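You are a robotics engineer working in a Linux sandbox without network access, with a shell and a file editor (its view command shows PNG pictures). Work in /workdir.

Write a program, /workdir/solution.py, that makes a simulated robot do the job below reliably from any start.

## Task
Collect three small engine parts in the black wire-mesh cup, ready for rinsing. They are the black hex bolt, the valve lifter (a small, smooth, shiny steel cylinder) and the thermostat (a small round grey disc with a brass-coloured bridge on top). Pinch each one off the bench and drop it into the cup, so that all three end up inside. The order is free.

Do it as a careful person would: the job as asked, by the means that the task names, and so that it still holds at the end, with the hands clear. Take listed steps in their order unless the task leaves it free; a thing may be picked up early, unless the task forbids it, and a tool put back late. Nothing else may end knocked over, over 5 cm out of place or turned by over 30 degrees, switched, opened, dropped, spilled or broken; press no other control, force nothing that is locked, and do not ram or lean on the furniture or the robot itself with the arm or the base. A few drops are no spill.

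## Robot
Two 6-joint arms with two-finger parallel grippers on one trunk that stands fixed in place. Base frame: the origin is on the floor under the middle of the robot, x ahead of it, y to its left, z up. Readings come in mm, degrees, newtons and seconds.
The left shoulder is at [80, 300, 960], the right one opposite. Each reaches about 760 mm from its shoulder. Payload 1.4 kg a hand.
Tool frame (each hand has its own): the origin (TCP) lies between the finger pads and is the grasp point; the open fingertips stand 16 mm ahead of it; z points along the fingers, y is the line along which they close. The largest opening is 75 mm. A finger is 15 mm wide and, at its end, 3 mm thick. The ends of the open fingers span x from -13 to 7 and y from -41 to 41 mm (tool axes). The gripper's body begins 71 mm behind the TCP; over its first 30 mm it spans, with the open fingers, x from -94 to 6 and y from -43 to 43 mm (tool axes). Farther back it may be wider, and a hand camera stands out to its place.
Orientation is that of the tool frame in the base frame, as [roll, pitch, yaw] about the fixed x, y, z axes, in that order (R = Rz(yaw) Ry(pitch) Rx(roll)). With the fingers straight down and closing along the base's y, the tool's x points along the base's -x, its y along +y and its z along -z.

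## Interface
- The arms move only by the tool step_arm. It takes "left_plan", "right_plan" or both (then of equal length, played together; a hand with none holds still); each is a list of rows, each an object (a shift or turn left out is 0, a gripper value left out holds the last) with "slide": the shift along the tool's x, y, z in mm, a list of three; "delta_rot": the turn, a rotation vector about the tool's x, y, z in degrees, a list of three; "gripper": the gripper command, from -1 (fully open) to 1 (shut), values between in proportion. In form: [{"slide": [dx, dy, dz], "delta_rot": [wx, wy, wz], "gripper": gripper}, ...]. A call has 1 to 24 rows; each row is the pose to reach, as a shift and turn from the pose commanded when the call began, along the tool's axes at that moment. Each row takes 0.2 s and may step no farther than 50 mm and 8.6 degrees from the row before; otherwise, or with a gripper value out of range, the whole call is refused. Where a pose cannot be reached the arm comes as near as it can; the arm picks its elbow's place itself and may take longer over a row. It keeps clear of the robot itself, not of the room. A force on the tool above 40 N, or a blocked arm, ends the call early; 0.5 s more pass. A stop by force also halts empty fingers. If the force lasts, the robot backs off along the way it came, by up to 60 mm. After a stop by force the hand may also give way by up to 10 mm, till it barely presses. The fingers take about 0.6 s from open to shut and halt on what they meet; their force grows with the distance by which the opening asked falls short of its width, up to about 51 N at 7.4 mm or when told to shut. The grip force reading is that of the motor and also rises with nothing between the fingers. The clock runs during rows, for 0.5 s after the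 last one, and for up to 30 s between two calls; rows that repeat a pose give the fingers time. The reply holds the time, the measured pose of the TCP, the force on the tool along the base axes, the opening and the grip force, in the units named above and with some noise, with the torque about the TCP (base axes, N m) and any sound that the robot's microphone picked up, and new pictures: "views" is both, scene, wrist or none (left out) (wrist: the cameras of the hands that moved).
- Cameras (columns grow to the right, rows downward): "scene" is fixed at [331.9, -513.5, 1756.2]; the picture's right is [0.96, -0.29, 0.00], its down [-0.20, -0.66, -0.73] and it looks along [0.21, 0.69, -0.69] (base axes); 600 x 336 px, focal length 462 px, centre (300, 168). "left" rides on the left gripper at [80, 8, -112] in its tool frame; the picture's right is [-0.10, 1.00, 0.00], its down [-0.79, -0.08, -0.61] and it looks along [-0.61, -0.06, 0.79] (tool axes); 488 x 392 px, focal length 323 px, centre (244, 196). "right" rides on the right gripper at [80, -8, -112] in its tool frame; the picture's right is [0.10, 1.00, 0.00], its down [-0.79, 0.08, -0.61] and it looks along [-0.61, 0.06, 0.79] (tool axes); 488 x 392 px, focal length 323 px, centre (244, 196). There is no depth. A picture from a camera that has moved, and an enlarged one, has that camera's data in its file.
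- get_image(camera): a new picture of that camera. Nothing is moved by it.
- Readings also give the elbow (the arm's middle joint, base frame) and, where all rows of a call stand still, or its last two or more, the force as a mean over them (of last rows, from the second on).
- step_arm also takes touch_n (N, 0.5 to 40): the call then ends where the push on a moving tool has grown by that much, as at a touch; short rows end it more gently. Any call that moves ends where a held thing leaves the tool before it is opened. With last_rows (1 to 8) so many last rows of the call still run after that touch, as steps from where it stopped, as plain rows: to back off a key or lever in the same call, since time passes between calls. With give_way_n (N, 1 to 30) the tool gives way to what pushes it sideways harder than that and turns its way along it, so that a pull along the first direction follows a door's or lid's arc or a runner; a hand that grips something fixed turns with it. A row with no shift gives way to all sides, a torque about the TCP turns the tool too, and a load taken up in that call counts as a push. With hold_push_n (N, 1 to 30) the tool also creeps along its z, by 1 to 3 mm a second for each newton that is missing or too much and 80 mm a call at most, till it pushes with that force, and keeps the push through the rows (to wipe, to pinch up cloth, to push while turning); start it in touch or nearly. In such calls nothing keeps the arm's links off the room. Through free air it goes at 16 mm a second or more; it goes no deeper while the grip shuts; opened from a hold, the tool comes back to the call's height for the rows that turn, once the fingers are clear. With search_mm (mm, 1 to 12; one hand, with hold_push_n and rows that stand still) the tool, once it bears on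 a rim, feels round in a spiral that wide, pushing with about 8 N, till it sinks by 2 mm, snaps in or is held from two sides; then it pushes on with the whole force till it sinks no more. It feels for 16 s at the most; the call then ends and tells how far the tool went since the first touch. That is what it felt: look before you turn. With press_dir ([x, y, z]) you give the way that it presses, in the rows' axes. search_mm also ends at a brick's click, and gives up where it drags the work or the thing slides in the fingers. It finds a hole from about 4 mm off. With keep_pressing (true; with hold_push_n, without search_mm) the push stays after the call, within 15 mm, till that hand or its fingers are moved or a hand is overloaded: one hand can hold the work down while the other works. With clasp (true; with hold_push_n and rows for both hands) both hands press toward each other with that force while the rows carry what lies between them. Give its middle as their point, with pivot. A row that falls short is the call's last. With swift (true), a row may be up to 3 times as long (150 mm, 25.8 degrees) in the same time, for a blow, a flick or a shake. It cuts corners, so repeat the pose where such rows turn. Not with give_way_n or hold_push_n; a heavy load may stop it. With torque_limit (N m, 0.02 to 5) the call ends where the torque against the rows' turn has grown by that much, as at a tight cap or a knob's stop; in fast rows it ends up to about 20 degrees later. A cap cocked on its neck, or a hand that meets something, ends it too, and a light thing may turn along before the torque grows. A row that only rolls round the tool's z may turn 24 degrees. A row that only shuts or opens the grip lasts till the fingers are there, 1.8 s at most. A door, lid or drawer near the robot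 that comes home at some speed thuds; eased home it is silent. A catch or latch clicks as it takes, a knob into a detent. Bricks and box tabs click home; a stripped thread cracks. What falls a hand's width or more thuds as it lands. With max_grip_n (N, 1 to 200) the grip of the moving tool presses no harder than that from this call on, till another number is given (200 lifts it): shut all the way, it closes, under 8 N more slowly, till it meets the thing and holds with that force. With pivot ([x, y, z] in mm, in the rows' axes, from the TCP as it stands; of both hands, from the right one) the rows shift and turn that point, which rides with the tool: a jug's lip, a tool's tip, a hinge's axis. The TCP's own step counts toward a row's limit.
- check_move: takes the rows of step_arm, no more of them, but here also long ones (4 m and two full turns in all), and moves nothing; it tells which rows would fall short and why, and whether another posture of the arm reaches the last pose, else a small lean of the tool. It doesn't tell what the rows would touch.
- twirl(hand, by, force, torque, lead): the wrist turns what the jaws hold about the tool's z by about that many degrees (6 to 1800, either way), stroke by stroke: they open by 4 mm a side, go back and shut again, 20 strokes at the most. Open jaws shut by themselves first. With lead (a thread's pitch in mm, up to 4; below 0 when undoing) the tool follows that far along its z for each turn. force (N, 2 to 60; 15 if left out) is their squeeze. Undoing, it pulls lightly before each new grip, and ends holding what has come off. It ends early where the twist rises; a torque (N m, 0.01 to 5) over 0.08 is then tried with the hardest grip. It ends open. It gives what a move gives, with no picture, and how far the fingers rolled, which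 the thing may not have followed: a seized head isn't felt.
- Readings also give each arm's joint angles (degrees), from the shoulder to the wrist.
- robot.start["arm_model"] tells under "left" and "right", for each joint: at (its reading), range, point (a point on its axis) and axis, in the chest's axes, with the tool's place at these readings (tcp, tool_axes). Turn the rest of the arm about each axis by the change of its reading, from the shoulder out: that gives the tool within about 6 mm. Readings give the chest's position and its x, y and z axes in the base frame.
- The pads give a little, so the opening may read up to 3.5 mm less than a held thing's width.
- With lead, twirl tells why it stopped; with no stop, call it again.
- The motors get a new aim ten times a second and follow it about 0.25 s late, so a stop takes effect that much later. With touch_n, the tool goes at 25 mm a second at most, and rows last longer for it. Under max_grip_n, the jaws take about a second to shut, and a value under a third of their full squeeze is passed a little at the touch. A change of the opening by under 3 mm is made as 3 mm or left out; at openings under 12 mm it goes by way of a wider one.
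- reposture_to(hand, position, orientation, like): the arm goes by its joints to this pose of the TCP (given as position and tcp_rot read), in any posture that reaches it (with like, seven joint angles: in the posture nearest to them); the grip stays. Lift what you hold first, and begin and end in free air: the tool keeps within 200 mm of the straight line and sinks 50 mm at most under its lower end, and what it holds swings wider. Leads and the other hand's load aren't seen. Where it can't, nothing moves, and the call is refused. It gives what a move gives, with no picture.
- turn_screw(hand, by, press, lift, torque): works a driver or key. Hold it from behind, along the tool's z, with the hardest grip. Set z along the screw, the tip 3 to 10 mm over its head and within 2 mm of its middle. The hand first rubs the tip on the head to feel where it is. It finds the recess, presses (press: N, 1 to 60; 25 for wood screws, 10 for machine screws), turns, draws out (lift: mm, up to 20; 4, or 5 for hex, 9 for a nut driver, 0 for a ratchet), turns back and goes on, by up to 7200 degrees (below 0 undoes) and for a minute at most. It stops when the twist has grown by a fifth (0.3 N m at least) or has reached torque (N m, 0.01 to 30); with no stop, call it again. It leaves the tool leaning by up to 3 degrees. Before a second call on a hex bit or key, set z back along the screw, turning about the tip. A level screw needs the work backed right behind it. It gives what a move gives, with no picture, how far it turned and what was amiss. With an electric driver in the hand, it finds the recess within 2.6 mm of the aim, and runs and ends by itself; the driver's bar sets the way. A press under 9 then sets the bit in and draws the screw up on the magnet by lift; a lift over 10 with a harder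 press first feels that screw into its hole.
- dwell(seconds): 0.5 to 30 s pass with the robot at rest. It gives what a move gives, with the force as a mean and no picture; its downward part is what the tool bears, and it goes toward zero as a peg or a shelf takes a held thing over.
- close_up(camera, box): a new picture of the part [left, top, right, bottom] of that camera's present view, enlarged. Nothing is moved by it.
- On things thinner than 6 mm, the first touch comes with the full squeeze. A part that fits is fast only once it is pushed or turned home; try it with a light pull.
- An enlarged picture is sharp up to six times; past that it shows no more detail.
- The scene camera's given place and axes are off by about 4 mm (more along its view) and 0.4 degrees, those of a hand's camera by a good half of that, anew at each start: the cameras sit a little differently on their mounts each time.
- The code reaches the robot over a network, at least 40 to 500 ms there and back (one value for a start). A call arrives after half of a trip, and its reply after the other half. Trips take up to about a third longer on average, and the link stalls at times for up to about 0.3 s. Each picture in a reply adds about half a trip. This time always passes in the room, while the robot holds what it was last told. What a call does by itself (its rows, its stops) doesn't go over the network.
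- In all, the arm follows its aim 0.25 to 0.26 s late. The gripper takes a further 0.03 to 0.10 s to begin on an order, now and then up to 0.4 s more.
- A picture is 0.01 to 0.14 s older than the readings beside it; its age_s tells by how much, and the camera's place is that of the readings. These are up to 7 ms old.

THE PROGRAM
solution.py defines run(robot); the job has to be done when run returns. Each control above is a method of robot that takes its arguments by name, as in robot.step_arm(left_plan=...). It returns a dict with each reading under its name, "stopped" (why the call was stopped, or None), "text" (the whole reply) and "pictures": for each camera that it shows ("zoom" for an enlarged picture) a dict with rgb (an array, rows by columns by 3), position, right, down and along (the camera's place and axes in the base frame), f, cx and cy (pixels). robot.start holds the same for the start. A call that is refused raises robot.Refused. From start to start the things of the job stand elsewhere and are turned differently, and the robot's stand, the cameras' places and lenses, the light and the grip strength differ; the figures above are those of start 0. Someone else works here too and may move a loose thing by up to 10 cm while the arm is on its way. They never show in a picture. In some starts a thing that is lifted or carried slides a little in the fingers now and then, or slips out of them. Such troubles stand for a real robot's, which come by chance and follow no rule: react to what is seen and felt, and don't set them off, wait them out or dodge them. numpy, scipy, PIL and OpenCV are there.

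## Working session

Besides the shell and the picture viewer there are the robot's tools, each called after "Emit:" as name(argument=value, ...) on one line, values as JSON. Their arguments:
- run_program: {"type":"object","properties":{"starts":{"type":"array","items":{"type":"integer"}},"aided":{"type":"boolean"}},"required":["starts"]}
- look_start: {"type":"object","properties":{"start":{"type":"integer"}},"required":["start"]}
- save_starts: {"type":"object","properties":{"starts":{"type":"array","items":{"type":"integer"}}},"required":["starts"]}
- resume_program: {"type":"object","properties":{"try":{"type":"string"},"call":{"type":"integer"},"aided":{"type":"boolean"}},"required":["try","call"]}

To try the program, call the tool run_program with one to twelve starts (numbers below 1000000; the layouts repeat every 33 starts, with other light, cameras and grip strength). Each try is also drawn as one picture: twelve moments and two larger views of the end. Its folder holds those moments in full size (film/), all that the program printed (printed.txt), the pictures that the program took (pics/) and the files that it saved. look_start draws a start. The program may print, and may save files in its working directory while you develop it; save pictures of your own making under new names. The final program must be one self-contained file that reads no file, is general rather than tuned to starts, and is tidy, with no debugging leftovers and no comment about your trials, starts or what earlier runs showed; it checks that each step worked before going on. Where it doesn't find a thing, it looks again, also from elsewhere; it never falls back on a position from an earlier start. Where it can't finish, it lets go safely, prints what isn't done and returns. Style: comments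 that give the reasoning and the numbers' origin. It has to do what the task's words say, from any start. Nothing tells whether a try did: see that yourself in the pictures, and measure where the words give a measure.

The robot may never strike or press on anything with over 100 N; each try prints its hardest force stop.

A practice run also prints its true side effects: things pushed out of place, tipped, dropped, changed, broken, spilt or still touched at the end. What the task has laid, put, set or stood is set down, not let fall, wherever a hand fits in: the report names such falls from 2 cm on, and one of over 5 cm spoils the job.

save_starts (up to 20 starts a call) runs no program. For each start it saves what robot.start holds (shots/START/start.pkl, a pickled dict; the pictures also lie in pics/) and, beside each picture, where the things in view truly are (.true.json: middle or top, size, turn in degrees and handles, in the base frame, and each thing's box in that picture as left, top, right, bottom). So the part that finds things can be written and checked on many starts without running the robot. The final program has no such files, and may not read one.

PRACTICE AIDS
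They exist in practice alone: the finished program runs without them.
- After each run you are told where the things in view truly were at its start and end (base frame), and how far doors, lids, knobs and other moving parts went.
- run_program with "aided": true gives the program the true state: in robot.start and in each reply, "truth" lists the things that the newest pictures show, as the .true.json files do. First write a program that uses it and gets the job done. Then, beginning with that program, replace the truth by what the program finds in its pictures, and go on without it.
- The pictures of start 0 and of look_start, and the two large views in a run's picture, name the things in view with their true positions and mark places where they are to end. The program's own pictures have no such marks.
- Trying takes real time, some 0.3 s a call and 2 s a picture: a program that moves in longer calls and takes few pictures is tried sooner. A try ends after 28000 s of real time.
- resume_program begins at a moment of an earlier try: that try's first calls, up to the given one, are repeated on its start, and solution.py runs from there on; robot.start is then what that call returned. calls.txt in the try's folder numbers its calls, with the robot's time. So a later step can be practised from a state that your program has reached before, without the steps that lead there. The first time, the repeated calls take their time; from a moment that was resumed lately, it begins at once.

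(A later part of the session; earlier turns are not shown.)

```bash
cd /workdir && cat src/50_planner.py src/55_world.py
```

```text
# ------------------------------------------------------------------ planning
# Each choice is the cheapest of a grid of candidates. A cost is a sum of
# squares, each term divided by the amount at which it begins to matter.

Plan = namedtuple("Plan", "cost q opening")
NO_PLAN = Plan(np.inf, None, None)
# The camera sees past the fingers from these distances before a grasp.
STANDOFFS = (75, 35)
# The arm finds its place to about 4 mm, and to 15 mm while it moves.
LEAST_GAP, EASY_GAP = 4.0, 25.0
HOVER = 4.5  # degrees of shoulder over a place of release: enough to lift a dipped part out of the cup
CUP_MOUTH = 38.0  # inner radius


class Planner:
    """Chooses one arm's postures and paths among the known things."""

    def __init__(self, arm, world, held):
        self.arm, self.base, self.world, self.level, self.held = arm, arm.base, world, world.level, held
        self.blocks = {name: t.blocks() for name, t in world.things.items() if not (held and held.name == name)}
        self.load = held.points() if held else np.zeros((0, 3))

    def gaps(self, q, opening, ignore=None, on_bench=False, in_cup=False):
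        """Each posture's least gap to anything.

        With on_bench, fingertips and load may touch the bench. With in_cup the cup
        is only a wall, and it is for the caller to keep the load off that.
        """
        hand = hand_balls(self.base, opening)
        balls = np.vstack([hand, np.c_[self.load, np.ones(len(self.load))]])
        centres, radii = arm_balls(self.base, q, hand if in_cup else balls)
        over = centres[..., 2] - self.level
        if on_bench:
            over[:, np.flatnonzero((balls[:, 2] > -10) | (balls[:, 3] == 1))] = np.inf
        distances = [distance_to(blocks, centres, hollow=in_cup and name == "cup")
                     for name, blocks in self.blocks.items() if name != ignore]
        return (np.min([over, *distances], 0) - radii).min(1)

    def overhang(self, tcp):
        """A load that slips is to land on the bench, so each 30 mm beyond its known part costs one."""
        return np.maximum(-self.world.inland(tcp), 0) / 30 if self.held else np.zeros(len(tcp))

    def cheapest(self, tcp, axes, cost, opening, approach, like=None, **room):
        """The best of these poses that is in reach and clear, together with its approach."""
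        q, able = postures(self.base, tcp, axes)
        cost = np.where(able, cost, np.inf) + (np.maximum(36 - q[:, 2], 0) / 8) ** 2  # a straight elbow follows poorly
        if like is not None:  # once under way, hold on to the orientation
            cost += (rotvec(pose_of(self.base, like.q)[1].T @ axes) ** 2).sum(1) / 4 ** 2
        best = NO_PLAN
        for batch in np.array_split(np.argsort(cost), len(cost) // 200 + 1):
            if cost[batch[0]] >= best.cost:
                break
            gap = np.min([np.where(reached, self.gaps(stage, opening, **room), 0)
                          for stage, reached in [(q[batch], True), *approach(q[batch])]], 0)
            total = cost[batch] + np.where(gap < LEAST_GAP, np.inf, (16 / np.maximum(gap, 1)) ** 2)
            if total.min() < best.cost:
                best = Plan(total.min(), q[batch][total.argmin()], opening)
        return best

    def from_behind(self, q):
        return [backed_off(self.base, q, distance) for distance in STANDOFFS]

    @staticmethod
    def from_above(q):
        return [(raised(q, HOVER / 2), True), (raised(q, HOVER), True)]

    def grasp(self, part, like=None, least_lean=0):
        """A pinch across the part's axis; one that is somewhat askew turns the part into line.

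        Far out the hand cannot turn much about the upright, but rolling it serves in part.
        The pose is that for open jaws; a rolled hand has to sink as they shut.
        """
        # A standing rod is taken above its middle, so that it hangs. Taking a part
        # higher still, or nearer the fingertips, makes room for the hand.
        ups = [8, 16] if part.rest.height > part.kind.width else [0]
        lean, yaw, roll, up, short = grid(range(0, 70, 3), range(-84, 85, 4), range(-36, 37, 12), ups, [0, 6]).T
        axes = tool_axes(bearing(part.place - self.base) + yaw, lean, roll)
        skew = np.arcsin(np.minimum(abs(axes[:, :, 1] @ part.axes[:, 2]), 1))
        # The fingers' lowest corner, at 6 and 16 mm in the tool's x and z, is aimed
        # at most 3 mm into the bench: the soft arm then touches it with about 1 N.
        corner = part.rest.height + up + axes[:, 2] @ [6, 0, 16] - dip(axes, part.kind.width)
        tcp = part.place + up[:, None] * UP - axes[:, :, 2] * np.maximum((corner + 3) / axes[:, 2, 2], short)[:, None]
        cost = ((np.degrees(skew) / 20) ** 2 + (yaw / 60) ** 2 + ((lean - 25) / 35) ** 2 + abs(roll) / 12
                + ((up - ups[0]) / 10) ** 2 + (short / 5) ** 2 + np.where(lean < least_lean, np.inf, 0))
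        plans = []
        for opening in [like.opening] if like else {min(WIDEST, part.kind.width + more) for more in (24, 36, 64)}:
            # What is left on either side when a finger is 18 mm wide at the part's height.
            play = (opening * np.cos(skew) - 18 * np.sin(skew) - part.kind.width) / 2
            tight = np.where(play < 3, np.inf, (10 / np.maximum(play, 1)) ** 2) + opening / 150
            lifted = tcp + dip(axes, opening - part.kind.width)[:, None] * UP
            plans.append(self.cheapest(lifted, axes, cost + tight, opening, self.from_behind, like,
                                       ignore=part.name, on_bench=True))
        return min(plans, key=lambda plan: plan.cost)

    def drop(self, cup, like=None):
        """The load well within the cup's mouth, or short of the middle if that is too far.

        A falling part knocks the light cup about, so it is dipped in where the hand allows.
        """
        lean, yaw, over, short = grid(range(21, 97, 3), range(-40, 41, 8), [-25, -16, -8, 0, 12, 30, 55, 80],
                                      [0, 5, 10, 18]).T
        toward = cup.place - self.base
        axes = tool_axes(bearing(toward) + yaw, lean)
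        load = self.load @ axes.transpose(0, 2, 1)
        aim = cup.place[:2] - short[:, None] * unit(toward[:2]) - (axes @ self.held.place)[:, :2]
        tcp = np.c_[aim, cup.place[2] + cup.rest.height + over - load[..., 2].min(1)]
        play = CUP_MOUTH - np.linalg.norm((tcp[:, None] + load - cup.place)[..., :2], axis=2).max(1)
        cost = ((over + 25) / 12 + (yaw / 30) ** 2 + ((lean - 50) / 35) ** 2 + (short / 10) ** 2
                + (np.minimum(play - 20, 0) / 7) ** 2 + np.where((play < 8) & (over < 12), np.inf, 0))
        return self.cheapest(tcp, axes, cost, min(WIDEST, self.held.kind.width + 24), self.from_above, like,
                             in_cup=True)

    def set_down(self, spot, taken, heading):
        """The load on the bench, with the tool's axes as when it was taken but turned near to a heading."""
        yaw = np.arange(-80.0, 81, 4)
        axes = euler("z", (heading + 90 - bearing(taken[:, 1]) + yaw)[:, None]) @ taken
        lowest = (self.load @ taken[2]).min()
        tcp = np.c_[spot - (axes @ self.held.place)[:, :2], np.full(len(yaw), self.level - lowest)]
        return self.cheapest(tcp, axes, (yaw / 30) ** 2, min(WIDEST, self.held.kind.width + 36), self.from_behind,
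                             on_bench=True)

    def vantage(self, thing):
        """A pose near a thing from which the camera sees it past fingers and load."""
        reach, height, lean, aside = grid(range(320, 620, 30), [130, 170, 210, 250], range(14, 57, 6),
                                          range(-20, 21, 4)).T
        heading = bearing(thing.place - self.base) + aside
        tcp = self.base + euler("z", heading[:, None])[:, :, 0] * reach[:, None]
        tcp[:, 2] = self.level + height
        axes = tool_axes(heading, lean)
        # Half again its size is to be in view, in case it stands a little off.
        points = thing.place + 1.5 * (thing.points()[::4] - thing.place)
        unseen = 1 - self.arm.own_view().sees((points - tcp[:, None]) @ axes).mean(1)
        cost = ((unseen / 0.15) ** 2 + (np.linalg.norm(tcp - thing.place, axis=1) / 200) ** 2
                + (np.linalg.norm(tcp - self.arm.pose()[0], axis=1) / 500) ** 2)
        cost += self.overhang(tcp) ** 2
        return self.cheapest(tcp, axes, cost, self.arm.width, lambda q: [(raised(q, -3), True)])

    def route(self, start, goal):
        """A short path of postures that keeps well clear, but for leaving and nearing its ends."""
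        ends = self.gaps([start, goal], self.arm.width)

        def shortfall(path):
            q = np.vstack([np.linspace(a, b, 3 + int(abs(b - a).max() / 1.5)) for a, b in zip(path, path[1:])])
            tcp = frames(self.base, q)[0]
            eased = [gap - 1 + 0.2 * np.linalg.norm(tcp - end, axis=1) for gap, end in zip(ends, tcp[[0, -1]])]
            gaps = self.gaps(q, self.arm.width)
            if gaps.min() < min(ends.min() - 2, 10):
                return np.inf
            return max(0, (np.minimum(np.min(eased, 0), EASY_GAP) - gaps).max()) + self.overhang(tcp).max()

        def length(path):
            return np.linalg.norm(np.diff(path, axis=0) * [1, 1, 0.7, 0.4, 0.3, 0.15], axis=1).sum()

        # Detours lead up and back toward the shoulder, where there is most room.
        random, paths = np.random.default_rng(0), [np.array([start, goal])]
        for size in np.geomspace(0.1, 3, 400):
            shares = np.sort(random.uniform(-0.2, 1.2, random.integers(1, 3))).clip(0, 1)[:, None]
            aside = size * (random.normal([0, -15, 8, 0, 0, 0], [3, 8, 12, 10, 4, 4]))
            vias = np.clip(start + shares * (goal - start) + aside, LOWEST, HIGHEST)
            paths.append(np.vstack([start, vias, goal]))
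        best, least = None, np.inf
        for path in sorted(paths, key=length):
            if length(path) >= least:
                break
            cost = length(path) + 6 * shortfall(path)
            if cost < least:
                best, least = path[1:], cost
        if best is None:
            raise Setback(f"the {self.base} arm has no clear way")
        return best


# --------------------------------------------------------------------- world

USUAL_BENCH = 900.0  # a workbench's usual height: a first guess, which the pictures overrule
# Where a camera saw a thing; `eye` and `match` are in that camera's frame.
Sighting = namedtuple("Sighting", "camera read thing eye match")


class World:
    """Where the things are, how high the bench is and how the cameras err, fitted to all sightings."""

    def __init__(self, cameras):
        self.cameras, self.things, self.sightings = cameras, {}, []
        self.refuted = []  # finds that a later look did not bear out
        self.level, self.bench = USUAL_BENCH, None

    def note(self, camera, view, thing, match):
        rotation, shift = into(*camera.pose())
        self.sightings.append(Sighting(camera, camera.read, thing, rotation @ view.eye + shift,
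                                       match.moved(rotation, shift)))

    def landmarks(self):
        """Every thing at every place where it has been seen."""
        return list(dict.fromkeys(s.thing for s in self.sightings))

    def inland(self, points):
        """How far points lie within the known bench. Between things that stand on it there is bench."""
        return -(points[..., :2] @ self.bench[:, :2].T + self.bench[:, 2]).max(-1)

    def proven(self, thing):
        """Whether a thing has been seen from two places."""
        return len({id(s.read) for s in self.sightings if s.thing is thing}) > 1

    def adjust(self, camera, view):
        """Refit everything, and carry the camera's newest view along.

        An arm's errors explain its hand's place to about 2.5 mm. Only sightings from
        other postures are given that slack, so the fit is tight where the hand
        is now. Bearings are good to 0.25 degrees, ranges by size to 1.2 %.
        """
        marks, seen = self.landmarks(), self.sightings
        which = [marks.index(s.thing) for s in seen]
        owner = np.array([self.cameras.index(s.camera) for s in seen])
        reads = [np.array([s.read for s in seen if s.camera is c]) for c in self.cameras]
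        places = np.array([s.match.place for s in seen])
        lines = places - [s.eye for s in seen]
        ranges, lines = np.linalg.norm(lines, axis=1, keepdims=True), unit(lines)
        fresh = np.array([s.read is camera.read for s in seen])
        across = np.hypot(np.where(fresh, 0.3, 2.5)[:, None], 0.004 * ranges)
        doubts = np.concatenate([c.doubt for c in self.cameras])
        heights = np.array([mark.rest.height for mark in marks])
        cuts = np.cumsum([len(c.doubt) for c in self.cameras] + [1])

        def misfit(x):
            *errors, level, where = np.split(x, cuts)
            off = where.reshape(-1, 3)[which]
            for k in np.unique(owner):
                origins, axes = self.cameras[k].frames(reads[k] + errors[k])
                off[owner == k] = np.einsum("ni,nij->nj", off[owner == k] - origins, axes) - places[owner == k]
            along = lines * (off * lines).sum(1, keepdims=True)
            return np.r_[((off - along) / across + along / np.hypot(across, 0.012 * ranges)).ravel(),
                         (where[2::3] - level - heights) / 2.5, x[:len(doubts)] / doubts, (level - USUAL_BENCH) / 30]

        guess = np.concatenate([*(c.error for c in self.cameras), [self.level], *(m.place for m in marks)])
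        fit = least_squares(misfit, guess, loss="soft_l1", f_scale=2, x_scale="jac", ftol=1e-4, max_nfev=25)
        *errors, (self.level,), where = np.split(fit.x, cuts)
        view.move(*into(*camera.pose()))
        for c, error in zip(self.cameras, errors):
            c.error = error
        for mark, place in zip(marks, where.reshape(-1, 3)):
            mark.place = place
        view.move(*camera.pose()[::-1])
        for s in itertools.compress(seen, fresh):
            s.thing.axes = camera.pose()[1] @ s.match.axes
            s.thing.tilt_to(UP, s.thing.rest.tilt)
        feet = [points[points[:, 2] < points[:, 2].min() + 8, :2] for points in map(Thing.points, marks)]
        self.bench = ConvexHull(np.vstack(feet)).equations

    def hidden(self, thing, eye):
        """Whether a thing would be inside or behind one of the others."""
        blocks = [block for other in self.things.values() if other.name != thing.name for block in other.blocks()]
        return distance_to(blocks, np.linspace(thing.place, eye, 200)).min() < 0

    def look(self, camera, tiles=1):
        """Take a view and measure the known things in it. Gives the view and the names of those seen."""
        view, seen = camera.view(tiles), []
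        # A hand's camera may point 8 degrees off until it has seen a few things.
        raw = isinstance(camera, Arm) and sum(s.camera is camera for s in self.sightings) < 3
        for thing in self.things.values():
            outline = thing.outline(view.eye)[0]
            shown = view.sees(outline).sum() / max(len(outline), 1)
            if shown < (0.6 if raw else 0.25):
                continue
            reach = 12 + (0.14 if raw else 0.025) * np.linalg.norm(thing.place - view.eye)
            match = align(view, track(view, thing, reach), 3 if raw else 0.7)
            # Where a thing is known to be, and wholly in view, less proof will do.
            if support(view, match, 0.25) > thing.kind.sure - 0.1 * shown * (self.proven(thing) and not raw):
                self.note(camera, view, thing, match)
                seen.append(thing.name)
        if seen:
            self.adjust(camera, view)
        return view, seen

    def seek(self, camera, view, name, rests, near=None, radius=None, extra=0.0):
        """Search a view for a thing, near a place or wherever the arms can get to, and take it in.

        `extra` is the further support that is asked of an unlikely find.
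        """
        def wanted(place, slack):
            if near is not None:
                return np.hypot(*(place - near)[:2]) < radius + slack
            return place[0] > 200 - slack and any(np.hypot(*(place - b)[:2]) < 860 + slack for b in BASES.values())

        best, proof = None, KINDS[name].sure + extra
        for rest in rests:
            for rough in search(view, name, rest, self.level, wanted):
                match = align(view, rough, 0.7)
                # A look-alike of another size fits only by floating off the bench.
                grounded = abs(match.place[2] - rough.place[2]) < 8 + 0.03 * (view.eye[2] - rough.place[2])
                refuted = any(t.rest is rest and np.linalg.norm(t.place - rough.place) < 15 for t in self.refuted)
                score = support(view, match, 0.6) - 0.15 * refuted - 0.03 * KINDS[name].rests.index(rest)
                if score > proof and grounded and not self.hidden(match, view.eye):
                    best, proof = match, score
        if best:
            self.things[name] = best
            self.note(camera, view, best, best)
            self.adjust(camera, view)
        return best
```

```bash
cd /workdir && cat src/60_job.py; cat dev/hook.py dev/build.sh dev/ev.py
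```

```text
# ----------------------------------------------------------------------- job

TURNS = 40  # steps in all: an undisturbed job takes 8, and a setback or a relay 3 more
SEARCHES = 4  # so many surveys may be in vain
RELAY_COST = 6.0  # handing a part on is about as risky as a pinch that is 50 degrees askew


def needed(plan, purpose):
    if plan.q is None:
        raise Setback("no clear pose in reach " + purpose)
    return plan


class Job:
    def __init__(self, robot):
        self.scene, self.arms = Camera(robot, "scene"), [Arm(robot, "left"), Arm(robot, "right")]
        self.world = World([self.scene, *self.arms])
        self.things = self.world.things
        self.dropped = set()  # parts that were let go over the cup
        self.lost = {}  # things that have to be found anew, as they were last known
        self.pinch = NO_PLAN  # how the held part was taken
        self.surveyed, self.in_vain = False, 0

    # Getting about

    def planner(self, arm, held=None):
        return Planner(arm, self.world, held or arm.held)

    def other(self, arm):
        return self.arms[arm is self.arms[0]]

    def holder(self):
        return next((arm for arm in self.arms if arm.held), None)

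    def move(self, arm, q):
        if abs(q - arm.posture()).max() > 3:
            arm.drive(self.planner(arm).route(arm.posture(), q), BRISK)

    def lookout(self, arm, swing, lean=29):
        """Drawn in and higher than anything on the bench, the camera sees it from 400 mm outward."""
        return postures(arm.base, arm.base + euler("z", swing) @ [330, 0, 165], tool_axes(swing, lean))[0][0]

    def park(self, arm):
        """Swung outward, an arm is out of the scene camera's way and the other arm's."""
        if arm.posture()[0] * arm.side < 75:
            self.move(arm, self.lookout(arm, arm.posture()[0]))
        self.move(arm, self.lookout(arm, 80 * arm.side))

    def travel(self, arm, q):
        """One arm works at a time. Wide swings are made drawn in, clear of things that are not known."""
        self.park(self.other(arm))
        if arm.posture()[0] * arm.side > 75:
            self.move(arm, self.lookout(arm, q[0]))
        self.move(arm, q)

    def recover(self, arm):
        """At the start and after a setback: note a lost part, get into free air and regain the command."""
        if arm.held and arm.width < EMPTY:
            self.let_go(arm, arm.width)
        tcp, axes = arm.pose()
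        q, planner = arm.posture(), self.planner(arm)
        if not self.world.sightings:  # the hands begin just in front of the bench's edge, and below it
            heights = np.linspace(tcp[2], max(tcp[2], USUAL_BENCH + 100), 3)[1:]
            arm.drive([postures(arm.base, np.r_[tcp[:2], z], axes)[0][0] for z in heights], BRISK)
            arm.drive(self.lookout(arm, q[0]), BRISK)
        elif planner.gaps(q, arm.width)[0] < EASY_GAP:
            back, able = backed_off(arm.base, q, 60)
            arm.drive(max([*back[able], raised(q, 4)],
                          key=lambda goal: planner.gaps(np.linspace(q, goal, 8), arm.width).sum()), GENTLE)
        if not arm.anchored:
            arm.anchor()

    # Finding things

    def missing(self):
        accounted = [*self.things, *self.dropped, *(arm.held.name for arm in self.arms if arm.held)]
        return [name for name in ("cup", *PARTS) if name not in accounted]

    def scan(self, camera, tiles):
        """Look, and search the view for all that is not known, large things first."""
        view, _ = self.world.look(camera, tiles)
        for name, kind in KINDS.items():
            if name in self.lost:
                self.refind(camera, view, name, 300)
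            elif name in self.missing():
                self.world.seek(camera, view, name, kind.rests if self.in_vain else kind.rests[:1])
            elif not self.surveyed and name not in (*self.things, *PARTS) and "cup" in self.things:
                self.world.seek(camera, view, name, kind.rests, self.things["cup"].place, 450)

    def refind(self, camera, view, name, radius):
        if self.world.seek(camera, view, name, KINDS[name].rests, self.lost[name].place, radius):
            del self.lost[name]

    def outlooks(self):
        """Arms and postures to look from, ever farther afield, and other ones after a search in vain."""
        for sweep in ((12, -12), (40, -35)):
            for arm, aside in itertools.product(self.arms, sweep):
                known = self.lost.values() or [t for t in self.world.landmarks() if t.name in ("cup", *PARTS)]
                middle = np.mean([thing.place for thing in known] or [[600, 0, 0]], 0)
                swing = bearing(middle - arm.base) + (aside + 7 * self.in_vain) * arm.side
                yield arm, self.lookout(arm, swing, 29 + 8 * (self.in_vain % 2))
            for thing, arm in itertools.product(list(self.lost.values()), self.arms):
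                yield arm, self.planner(arm).vantage(thing).q

    def survey(self):
        """Find what is missing: by the scene camera, then from the hands.

        The first time, each hand looks twice in any case. That tells its errors,
        and shows neighbours that the scene camera does not.
        """
        holder = self.holder()
        if holder and self.lost:  # try to spare the load a trip over the floor
            self.travel(holder, needed(self.planner(holder).vantage(*list(self.lost.values())[:1]), "to look").q)
            self.scan(holder, 2)
        if self.missing():
            for arm in self.arms:
                if not arm.held:
                    self.park(arm)
            self.scan(self.scene, 3)
        if holder and self.missing():
            self.set_down(holder, self.pinch)
            return
        for count, (arm, q) in enumerate(self.outlooks()):
            if not self.missing() and (self.surveyed or count >= 4):
                break
            if q is not None:
                self.travel(arm, q)
                self.scan(arm, 2)
        self.surveyed = self.surveyed or "cup" in self.things
        self.lost.clear()
        if self.missing():
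            self.in_vain += 1
            self.world.refuted.clear()
            raise Setback("not found: " + ", ".join(self.missing()))

    def confirm(self, arm, name, tiles=1):
        """Measure a thing with the hand's camera; it has to be where it was thought to be. Gives the view."""
        view, seen = self.world.look(arm, tiles)
        if name not in seen:
            thing = self.things.pop(name)
            self.world.refuted.append(thing)
            if name not in self.dropped:
                self.lost[name] = thing
                self.refind(arm, view, name, 130)  # someone may have moved it by 100 mm
            raise Setback(f"the {name} is not where it was")
        self.dropped.discard(name)
        return view

    def inspect(self, arm, name, tiles=1):
        self.travel(arm, needed(self.planner(arm).vantage(self.things[name]), f"to see the {name}").q)
        return self.confirm(arm, name, tiles)

    def strays(self, camera, view, names):
        """Those of the dropped parts that seem to lie around the cup instead."""
        return [name for name in names
                if self.world.seek(camera, view, name, KINDS[name].rests, self.things["cup"].place, 250, 0.05)]

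    # Choosing

    @staticmethod
    def in_hand(part, tcp, axes):
        """A part in the tool frame after the jaws have centred it and turned it into line."""
        held = part.moved(*into(tcp, axes))
        held.place[1] = 0
        held.tilt_to(np.array([0, 1.0, 0]), 90)
        return held

    def choose(self, names):
        """The easiest pinch, as (arm, name, least lean)."""
        options = []
        for name, arm in itertools.product(names, self.arms):
            plan = self.planner(arm).grasp(self.things[name])
            if plan.q is not None:
                held = self.in_hand(self.things[name], *pose_of(arm.base, plan.q))
                drop = self.planner(arm, held).drop(self.things["cup"])
                cost = plan.cost + min(drop.cost / 2, RELAY_COST) + 1.5 * PARTS.index(name)
                options.append((cost, arm, name, drop.q is None))
        if not options:
            self.things.clear()
            self.surveyed, self.in_vain = False, self.in_vain + 1
            raise Setback("no clear pinch for: " + ", ".join(names))
        _, arm, name, hand_on = min(options, key=lambda option: option[0])

        def with_relay(least_lean):
            """A part is set down at the lean at which it was taken, and far spots need much lean."""
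            grasp = self.planner(arm).grasp(self.things[name], least_lean=least_lean)
            if grasp.q is None:
                return np.inf
            held = self.in_hand(self.things[name], *pose_of(arm.base, grasp.q))
            return grasp.cost + self.relay(arm, held, grasp).cost

        return arm, name, min((30, 38, 44, 50), key=with_relay) if hand_on else 0

    def spots(self, name):
        """Free places that both arms reach, best first."""
        spots = grid(range(300, 700, 10), range(-200, 201, 10), [self.world.level])
        inside = self.world.inland(spots)
        room = distance_to([b for t in self.things.values() if t.name != name for b in t.blocks()], spots)
        reach = np.max([np.linalg.norm((spots - base)[:, :2], axis=1) for base in BASES.values()], 0)
        cost = (np.maximum(reach - 540, 0) / 50) ** 2 + (90 / np.maximum(room, 1)) ** 2 + 20 / (np.abs(inside) + 10)
        return [spots[k, :2] for k in np.argsort(cost) if inside[k] > 0 and room[k] > 40 and reach[k] < 670]

    def relay(self, arm, held, pinch):
        """The best way to set a part down where the other arm can pinch it."""
        taker, planner, best, tried = self.other(arm), self.planner(arm, held), NO_PLAN, []
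        for spot in self.spots(held.name):
            if len(tried) == 8 or any(np.linalg.norm(spot - other) < 30 for other in tried):
                continue
            tried.append(spot)
            # A lying part has to point toward the arm that takes it.
            facing = arm if held.rest.tilt % 180 == 0 else taker
            plan = planner.set_down(spot, pose_of(arm.base, pinch.q)[1], bearing(spot - facing.base[:2]))
            if plan.cost < best.cost:
                laid = held.moved(*pose_of(arm.base, plan.q)[::-1])
                cost = plan.cost + self.planner(taker).grasp(laid).cost + 0.2 * len(tried)
                if cost < best.cost:
                    best = plan._replace(cost=cost)
        return best

    # Handling

    def pick(self, arm, name, least_lean):
        def planned(like=None):
            return needed(self.planner(arm).grasp(self.things[name], like, least_lean), f"to pinch the {name}")

        def before(distance):
            return backed_off(arm.base, plan.q, distance)[0][0]

        plan = planned()
        arm.grip(plan.opening)
        self.travel(arm, before(STANDOFFS[0]))
        for standoff in STANDOFFS:
            arm.settle(before(standoff), 6)
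            self.confirm(arm, name)
            plan = planned(plan)
            arm.settle(before(standoff), 6)
        if arm.settle(plan.q, 2.5) > 8:
            raise Setback(f"the fingers did not get to the {name}")
        sink = dip(pose_of(arm.base, plan.q)[1], plan.opening - KINDS[name].width)
        if sink > 1:
            arm.drive(raised(plan.q, -sink / 11), GENTLE)
        arm.grip(0)
        part = self.things.pop(name)
        # A rod that jams askew holds the jaws up to a finger's width farther apart.
        if not EMPTY < arm.width < part.kind.width + 18:
            self.lost[name] = part
            self.world.refuted.append(part)
            arm.grip(plan.opening)
            raise Setback(f"the pinch missed the {name}")
        arm.held, self.pinch = self.in_hand(part, *arm.pose()), plan
        arm.drive([raised(plan.q, 1.5), raised(before(STANDOFFS[1]), 2.5)], GENTLE)

    def drop(self, arm):
        name = arm.held.name
        # Over the cup the hand hides much of it. If it does not show, look from afar once more.
        for _ in range(2):
            self.inspect(arm, "cup")
            plan = needed(self.planner(arm).drop(self.things["cup"]), "over the cup")
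            self.travel(arm, raised(plan.q, HOVER))
            arm.settle(raised(plan.q, HOVER), 8)
            arm.settle(plan.q, 5)
            if "cup" in self.world.look(arm)[1]:
                break
        better = self.planner(arm).drop(self.things["cup"], plan)
        if arm.settle(plan.q if better.q is None else better.q, 3) > 10:
            raise Setback("the hand did not get over the cup")
        self.dropped.add(name)
        arm.held = None
        arm.grip(plan.opening)
        arm.drive(raised(arm.posture(), HOVER), GENTLE)
        self.strays(arm, self.inspect(arm, "cup"), [name])

    def let_go(self, arm, opening):
        part, arm.held = arm.held.moved(*arm.pose()[::-1]), None
        part.place[2] = self.world.level + part.rest.height
        self.lost[part.name] = part
        arm.grip(opening)

    def set_down(self, arm, plan):
        name, ready = arm.held.name, backed_off(arm.base, plan.q, STANDOFFS[0])[0][0]
        self.travel(arm, raised(plan.q, HOVER))
        arm.settle(raised(plan.q, 1), 5)
        # Aimed 5 mm into the bench, the soft arm rests the part on it with 1 or 2 N.
        arm.drive(raised(plan.q, -0.5), GENTLE / 3)
        self.let_go(arm, plan.opening)
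        arm.drive(ready, GENTLE)
        self.refind(arm, self.world.look(arm)[0], name, 60)

    def advance(self):
        """Do the one step that the present state calls for. True when the job is done."""
        holder, waiting = self.holder(), [name for name in PARTS if name in self.things]
        unproven = [t for t in self.things.values() if t.name in ("cup", *PARTS) and not self.world.proven(t)]
        if "cup" not in self.things or self.lost or (self.missing() and not (holder or waiting)):
            self.survey()
        elif holder and self.planner(holder).drop(self.things["cup"]).q is not None:
            self.drop(holder)
        elif holder:
            plan = self.relay(holder, holder.held, self.pinch)
            self.set_down(holder, self.pinch if plan.q is None else plan)
        elif unproven:
            thing = unproven[0]
            self.inspect(min(self.arms, key=lambda arm: self.planner(arm).vantage(thing).cost), thing.name, 2)
        elif waiting:
            self.pick(*self.choose(waiting))
        else:
            for arm in self.arms:
                self.park(arm)
            return not self.strays(self.scene, self.world.look(self.scene, 3)[0], PARTS)
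        return False

    def wind_up(self, arm):
        """Put back what the arm holds, and draw it clear."""
        self.recover(arm)
        if arm.held:
            self.set_down(arm, self.pinch)
        self.park(arm)


def run(robot):
    job, upset = Job(robot), True
    for _ in range(TURNS):
        try:
            for arm in job.arms if upset else []:
                job.recover(arm)
            upset = False
            if job.advance():
                print("Done: the three parts were dropped into the cup, and none lies around it.")
                return
        except (Setback, robot.Refused) as trouble:
            print("Setback:", trouble)
            upset = True
        if job.in_vain == SEARCHES:
            break
    for arm in job.arms:
        try:
            job.wind_up(arm)
        except (Setback, robot.Refused) as trouble:
            print(f"The {arm.name} arm is not clear:", trouble)
    print("Not known to be in the cup:", ", ".join(name for name in PARTS if name not in job.dropped) or "none")


# ---- development hooks
import pickle, time, traceback
np.set_printoptions(precision=1, suppress=True, linewidth=200)
_run = run
def lean_of(axes): return np.degrees(np.arccos(np.clip(-axes[2, 2], -1, 1)))
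def run(robot):
    rb = Log(robot); out = open('trace.txt', 'w'); cnt = [0]
    def tr(*a): print('%5.1f #%d' % (rb.last['t'], len(rb.log) - 1), *a, file=out, flush=True)
    def wrap(cls, name, before=None, after=None):
        f = getattr(cls, name)
        def g(self, *a, **k):
            if before: before(self, *a, **k)
            try: r = f(self, *a, **k)
            except Setback as e: tr('SETBACK in', name, e); raise
            if after: after(self, r, *a, **k)
            return r
        setattr(cls, name, g)
    global support
    sup = support; S = []
    def support(view, thing, share):
        s = sup(view, thing, share); S.append((thing, s, share)); return s
    def draw(w, view, cam):
        k = 1 if view.rgb.shape[1] > 700 else 2
        im = cv2.resize(np.clip(view.rgb, 0, 255).astype(np.uint8)[..., ::-1], None, fx=k, fy=k)
        for t in w.things.values():
            for u in (view.project(t.outline(view.eye)[0]).clip(-9999, 9999) + .5) * k: cv2.circle(im, (int(u[0]), int(u[1])), 1, (0, 255, 0), -1)
        cv2.imwrite('v%02d_%s.jpg' % (cnt[0], cam.name), im)
    def looked(w, r, cam, *a, **k):
        tr('look', cnt[0], cam.name, ' '.join('%s %.2f' % (t.name[:4], s) for t, s, sh in S if sh < .5), 'seen', [n[:4] for n in r[1]], 'lvl %.1f' % w.level, 'err', cam.error); S.clear(); draw(w, r[0], cam)
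    def prelook(w, *a, **k): cnt[0] += 1; S.clear()
    def sought(w, r, cam, view, name, *a, **k):
        L = sorted([x for x in S if x[2] > .5], key=lambda x: -x[1])[:3]; S[:] = [x for x in S if x[2] < .5]
        tr('  seek', name, 'FOUND' if r else 'no', r.place if r else '', r.rest.tilt if r else '', ' '.join('%.2f@%d,%d/%d' % (s, *t.place[:2], t.rest.tilt) for t, s, _ in L), 'cpu %.0f' % time.process_time())
        if r: draw(w, view, cam)
    wrap(World, 'look', prelook, looked); wrap(World, 'seek', None, sought)
    wrap(Job, 'confirm', None, lambda j, r, *a, **k: tr('  confirmed', a[1], j.things[a[1]].place))
    wrap(Job, 'pick', lambda j, arm, n, *a: tr('PICK', arm.name, n, *a))
    for n in ('drop', 'set_down', 'survey', 'recover', 'inspect'): wrap(Job, n, lambda j, *a, n=n, **k: tr(n.upper()))
    def drove(arm, r, path, pace):
        q = np.atleast_2d(path)[-1]; p, R = pose_of(arm.base, q)
        tr('    drive', arm.name[0], len(np.atleast_2d(path)), 'to', p.round(), 'L%.0f' % lean_of(R), 'off', arm.pose()[0] - p, 'dq', arm.posture() - q, 'w', arm.width)
    wrap(Arm, 'drive', None, drove)
    wrap(Arm, 'grip', None, lambda arm, r, o: tr('  grip', o, '->', arm.width, arm.pose()[0], rb.last.get('heard', '')))
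    try: _run(rb)
    except Exception: tr(traceback.format_exc()); print(traceback.format_exc()[-700:])
    finally:
        import resource; tr('end cpu %.0f' % time.process_time(), 'MB', resource.getrusage(0).ru_maxrss // 1024); rb.save()
cd /workdir
if [ "$1" = final ]; then cat src/*.py > solution.py; else cat src/*.py dev/log.py dev/hook.py > solution.py; fi
python3 -c "import solution"
import pickle,sys,numpy as np
np.set_printoptions(precision=0,suppress=True)
for d in sys.argv[1:]:
    L=pickle.load(open(d+'/log.pkl','rb'));P={};print(d)
    for i,(n,k,r) in enumerate(L):
        for h in('left','right'):
            if h+'_plan' in k and 'gripper' in k[h+'_plan'][0]:print('  #%d grip %s %.1f'%(i,h[0],r[h+'_grip_width']),np.array(r[h+'_position']),r.get('heard',''))
        if r.get('stopped'):print('  #%d STOP'%i,r['stopped'])
        for o in r.get('truth',[]):
            p=np.array(o['centre'])
            if o['name'] in P and np.linalg.norm(p-P[o['name']][1])>2 and (o['name']=='pen pot' or p[2]<965):print('    #%d..%d'%(P[o['name']][0],i),o['name'],P[o['name']][1],'->',p)
            P[o['name']]=i,p
```

Emit:
run_program(starts=[100,103,105,107,112,115], aided=true)

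```text
start 100: the program ran to its end; ended at 229 s after 135 calls; force stops 0; side effects: none; picture: runs/012_start100/film.png
truly, at the start (base frame, mm): hex bolt middle [594.0, -35.0, 915.0], turned -39.0 degrees; pen pot middle [556.0, 115.0, 954.0], turned 43.0 degrees; gummed valve lifter middle [521.0, 194.0, 929.0], turned 80.0 degrees; thermostat middle [581.0, -190.0, 915.0], turned 18.0 degrees; timing gear middle [571.0, 274.0, 917.0], turned -89.0 degrees; rocker arm middle [715.0, -357.0, 915.0], turned 4.0 degrees; water pump middle [726.0, -112.0, 951.0], turned -86.0 degrees
truly, at the end (base frame, mm): hex bolt middle [564.0, 136.0, 948.0], turned -6.0 degrees; pen pot middle [564.0, 133.0, 954.0], turned 45.0 degrees; gummed valve lifter middle [568.0, 148.0, 941.0], turned 75.0 degrees; thermostat middle [561.0, 123.0, 919.0], turned 60.0 degrees
Setback: the cup is not where it was
Done: the three parts were dropped into the cup, and none lies around it.

start 103: the program ran to its end; ended at 196 s after 124 calls; force stops 0; side effects: none; picture: runs/012_start103/film.png
truly, at the start (base frame, mm): hex bolt middle [600.0, 35.0, 904.0], turned 87.0 degrees; pen pot middle [713.0, 114.0, 943.0], turned 102.0 degrees; gummed valve lifter middle [573.0, 221.0, 918.0], turned 55.0 degrees; thermostat middle [619.0, -152.0, 904.0], turned -85.0 degrees; timing gear middle [537.0, 328.0, 906.0], turned -88.0 degrees; ball bearing middle [516.0, 534.0, 903.0], turned -86.0 degrees; twin-cam head middle [706.0, 554.0, 989.0], turned -87.0 degrees; water pump middle [755.0, -89.0, 940.0], turned -85.0 degrees
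truly, at the end (base frame, mm): hex bolt middle [701.0, 106.0, 955.0], turned 126.0 degrees; pen pot middle [700.0, 118.0, 943.0], turned 103.0 degrees; gummed valve lifter middle [693.0, 103.0, 908.0], turned -117.0 degrees; thermostat middle [702.0, 126.0, 909.0], turned -36.0 degrees; oil filter middle [491.0, 746.0, 944.0], turned -81.0 degrees; ball bearing middle [516.0, 534.0, 903.0], turned -86.0 degrees
Done: the three parts were dropped into the cup, and none lies around it.

start 105: the program ran to its end; ended at 228 s after 111 calls; force stops 0; side effects: none; picture: runs/012_start105/film.png
truly, at the start (base frame, mm): hex bolt middle [625.0, 197.0, 910.0], turned 99.0 degrees; pen pot middle [791.0, 237.0, 949.0], turned -102.0 degrees; gummed valve lifter middle [519.0, 289.0, 924.0], turned 149.0 degrees; thermostat middle [587.0, 79.0, 911.0], turned -104.0 degrees; timing gear middle [534.0, 370.0, 912.0], turned -87.0 degrees; ball bearing middle [511.0, 576.0, 909.0], turned -85.0 degrees; rocker arm middle [745.0, -191.0, 911.0], turned 7.0 degrees; water pump middle [746.0, 55.0, 947.0], turned -84.0 degrees; twin-cam head middle [700.0, 598.0, 995.0], turned -86.0 degrees
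truly, at the end (base frame, mm): hex bolt middle [794.0, 233.0, 942.0], turned -168.0 degrees; pen pot middle [792.0, 237.0, 949.0], turned -100.0 degrees; gummed valve lifter middle [783.0, 245.0, 949.0], turned 72.0 degrees; thermostat middle [794.0, 246.0, 915.0], turned -100.0 degrees; oil filter middle [483.0, 788.0, 950.0], turned -80.0 degrees
Done: the three parts were dropped into the cup, and none lies around it.

start 107: the program ran to its end; ended at 166 s after 114 calls; force stops 0; side effects: none; picture: runs/012_start107/film.png
truly, at the start (base frame, mm): hex bolt middle [474.0, 117.0, 920.0], turned -169.0 degrees; pen pot middle [731.0, 50.0, 959.0], turned 7.0 degrees; gummed valve lifter middle [536.0, 73.0, 934.0], turned -129.0 degrees; thermostat middle [527.0, -142.0, 920.0], turned -147.0 degrees; timing gear middle [513.0, 258.0, 922.0], turned -91.0 degrees; ball bearing middle [504.0, 465.0, 918.0], turned -89.0 degrees; rocker arm middle [648.0, -377.0, 920.0], turned 3.0 degrees; water pump middle [665.0, -132.0, 956.0], turned -88.0 degrees; twin-cam head middle [694.0, 475.0, 1005.0], turned -90.0 degrees
truly, at the end (base frame, mm): hex bolt middle [742.0, 65.0, 950.0], turned 140.0 degrees; pen pot middle [737.0, 57.0, 959.0], turned 8.0 degrees; gummed valve lifter middle [738.0, 41.0, 972.0], turned -136.0 degrees; thermostat middle [729.0, 54.0, 924.0], turned -156.0 degrees
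Done: the three parts were dropped into the cup, and none lies around it.

start 112: the program ran to its end; ended at 183 s after 118 calls; force stops 0; side effects: none; picture: runs/012_start112/film.png
truly, at the start (base frame, mm): hex bolt middle [490.0, -37.0, 913.0], turned -125.0 degrees; pen pot middle [747.0, 51.0, 952.0], turned -107.0 degrees; gummed valve lifter middle [610.0, 11.0, 927.0], turned -17.0 degrees; thermostat middle [589.0, -164.0, 913.0], turned -17.0 degrees; timing gear middle [551.0, 202.0, 915.0], turned -99.0 degrees; ball bearing middle [572.0, 408.0, 911.0], turned -97.0 degrees; oil filter middle [590.0, 621.0, 953.0], turned -93.0 degrees; twin-cam head middle [762.0, 389.0, 998.0], turned -99.0 degrees; rocker arm middle [691.0, -455.0, 913.0], turned -5.0 degrees
truly, at the end (base frame, mm): hex bolt middle [742.0, 57.0, 913.0], turned -150.0 degrees; pen pot middle [742.0, 57.0, 952.0], turned -110.0 degrees; gummed valve lifter middle [731.0, 77.0, 931.0], turned 147.0 degrees; thermostat middle [748.0, 52.0, 933.0], turned 13.0 degrees
Done: the three parts were dropped into the cup, and none lies around it.

start 115: the program ran to its end; ended at 174 s after 115 calls; force stops 0; side effects: none; picture: runs/012_start115/film.png
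truly, at the start (base frame, mm): hex bolt middle [620.0, -38.0, 908.0], turned 46.0 degrees; pen pot middle [682.0, 63.0, 947.0], turned -74.0 degrees; gummed valve lifter middle [473.0, -13.0, 922.0], turned -22.0 degrees; thermostat middle [563.0, -145.0, 909.0], turned 151.0 degrees; timing gear middle [554.0, 242.0, 910.0], turned -97.0 degrees; ball bearing middle [569.0, 449.0, 907.0], turned -95.0 degrees; water pump middle [697.0, -231.0, 945.0], turned -94.0 degrees; twin-cam head middle [759.0, 436.0, 993.0], turned -97.0 degrees; oil filter middle [580.0, 662.0, 948.0], turned -91.0 degrees
truly, at the end (base frame, mm): hex bolt middle [691.0, 73.0, 942.0], turned 29.0 degrees; pen pot middle [693.0, 69.0, 947.0], turned -73.0 degrees; gummed valve lifter middle [694.0, 52.0, 913.0], turned 118.0 degrees; thermostat middle [696.0, 84.0, 919.0], turned 178.0 degrees
Done: the three parts were dropped into the cup, and none lies around it.
```

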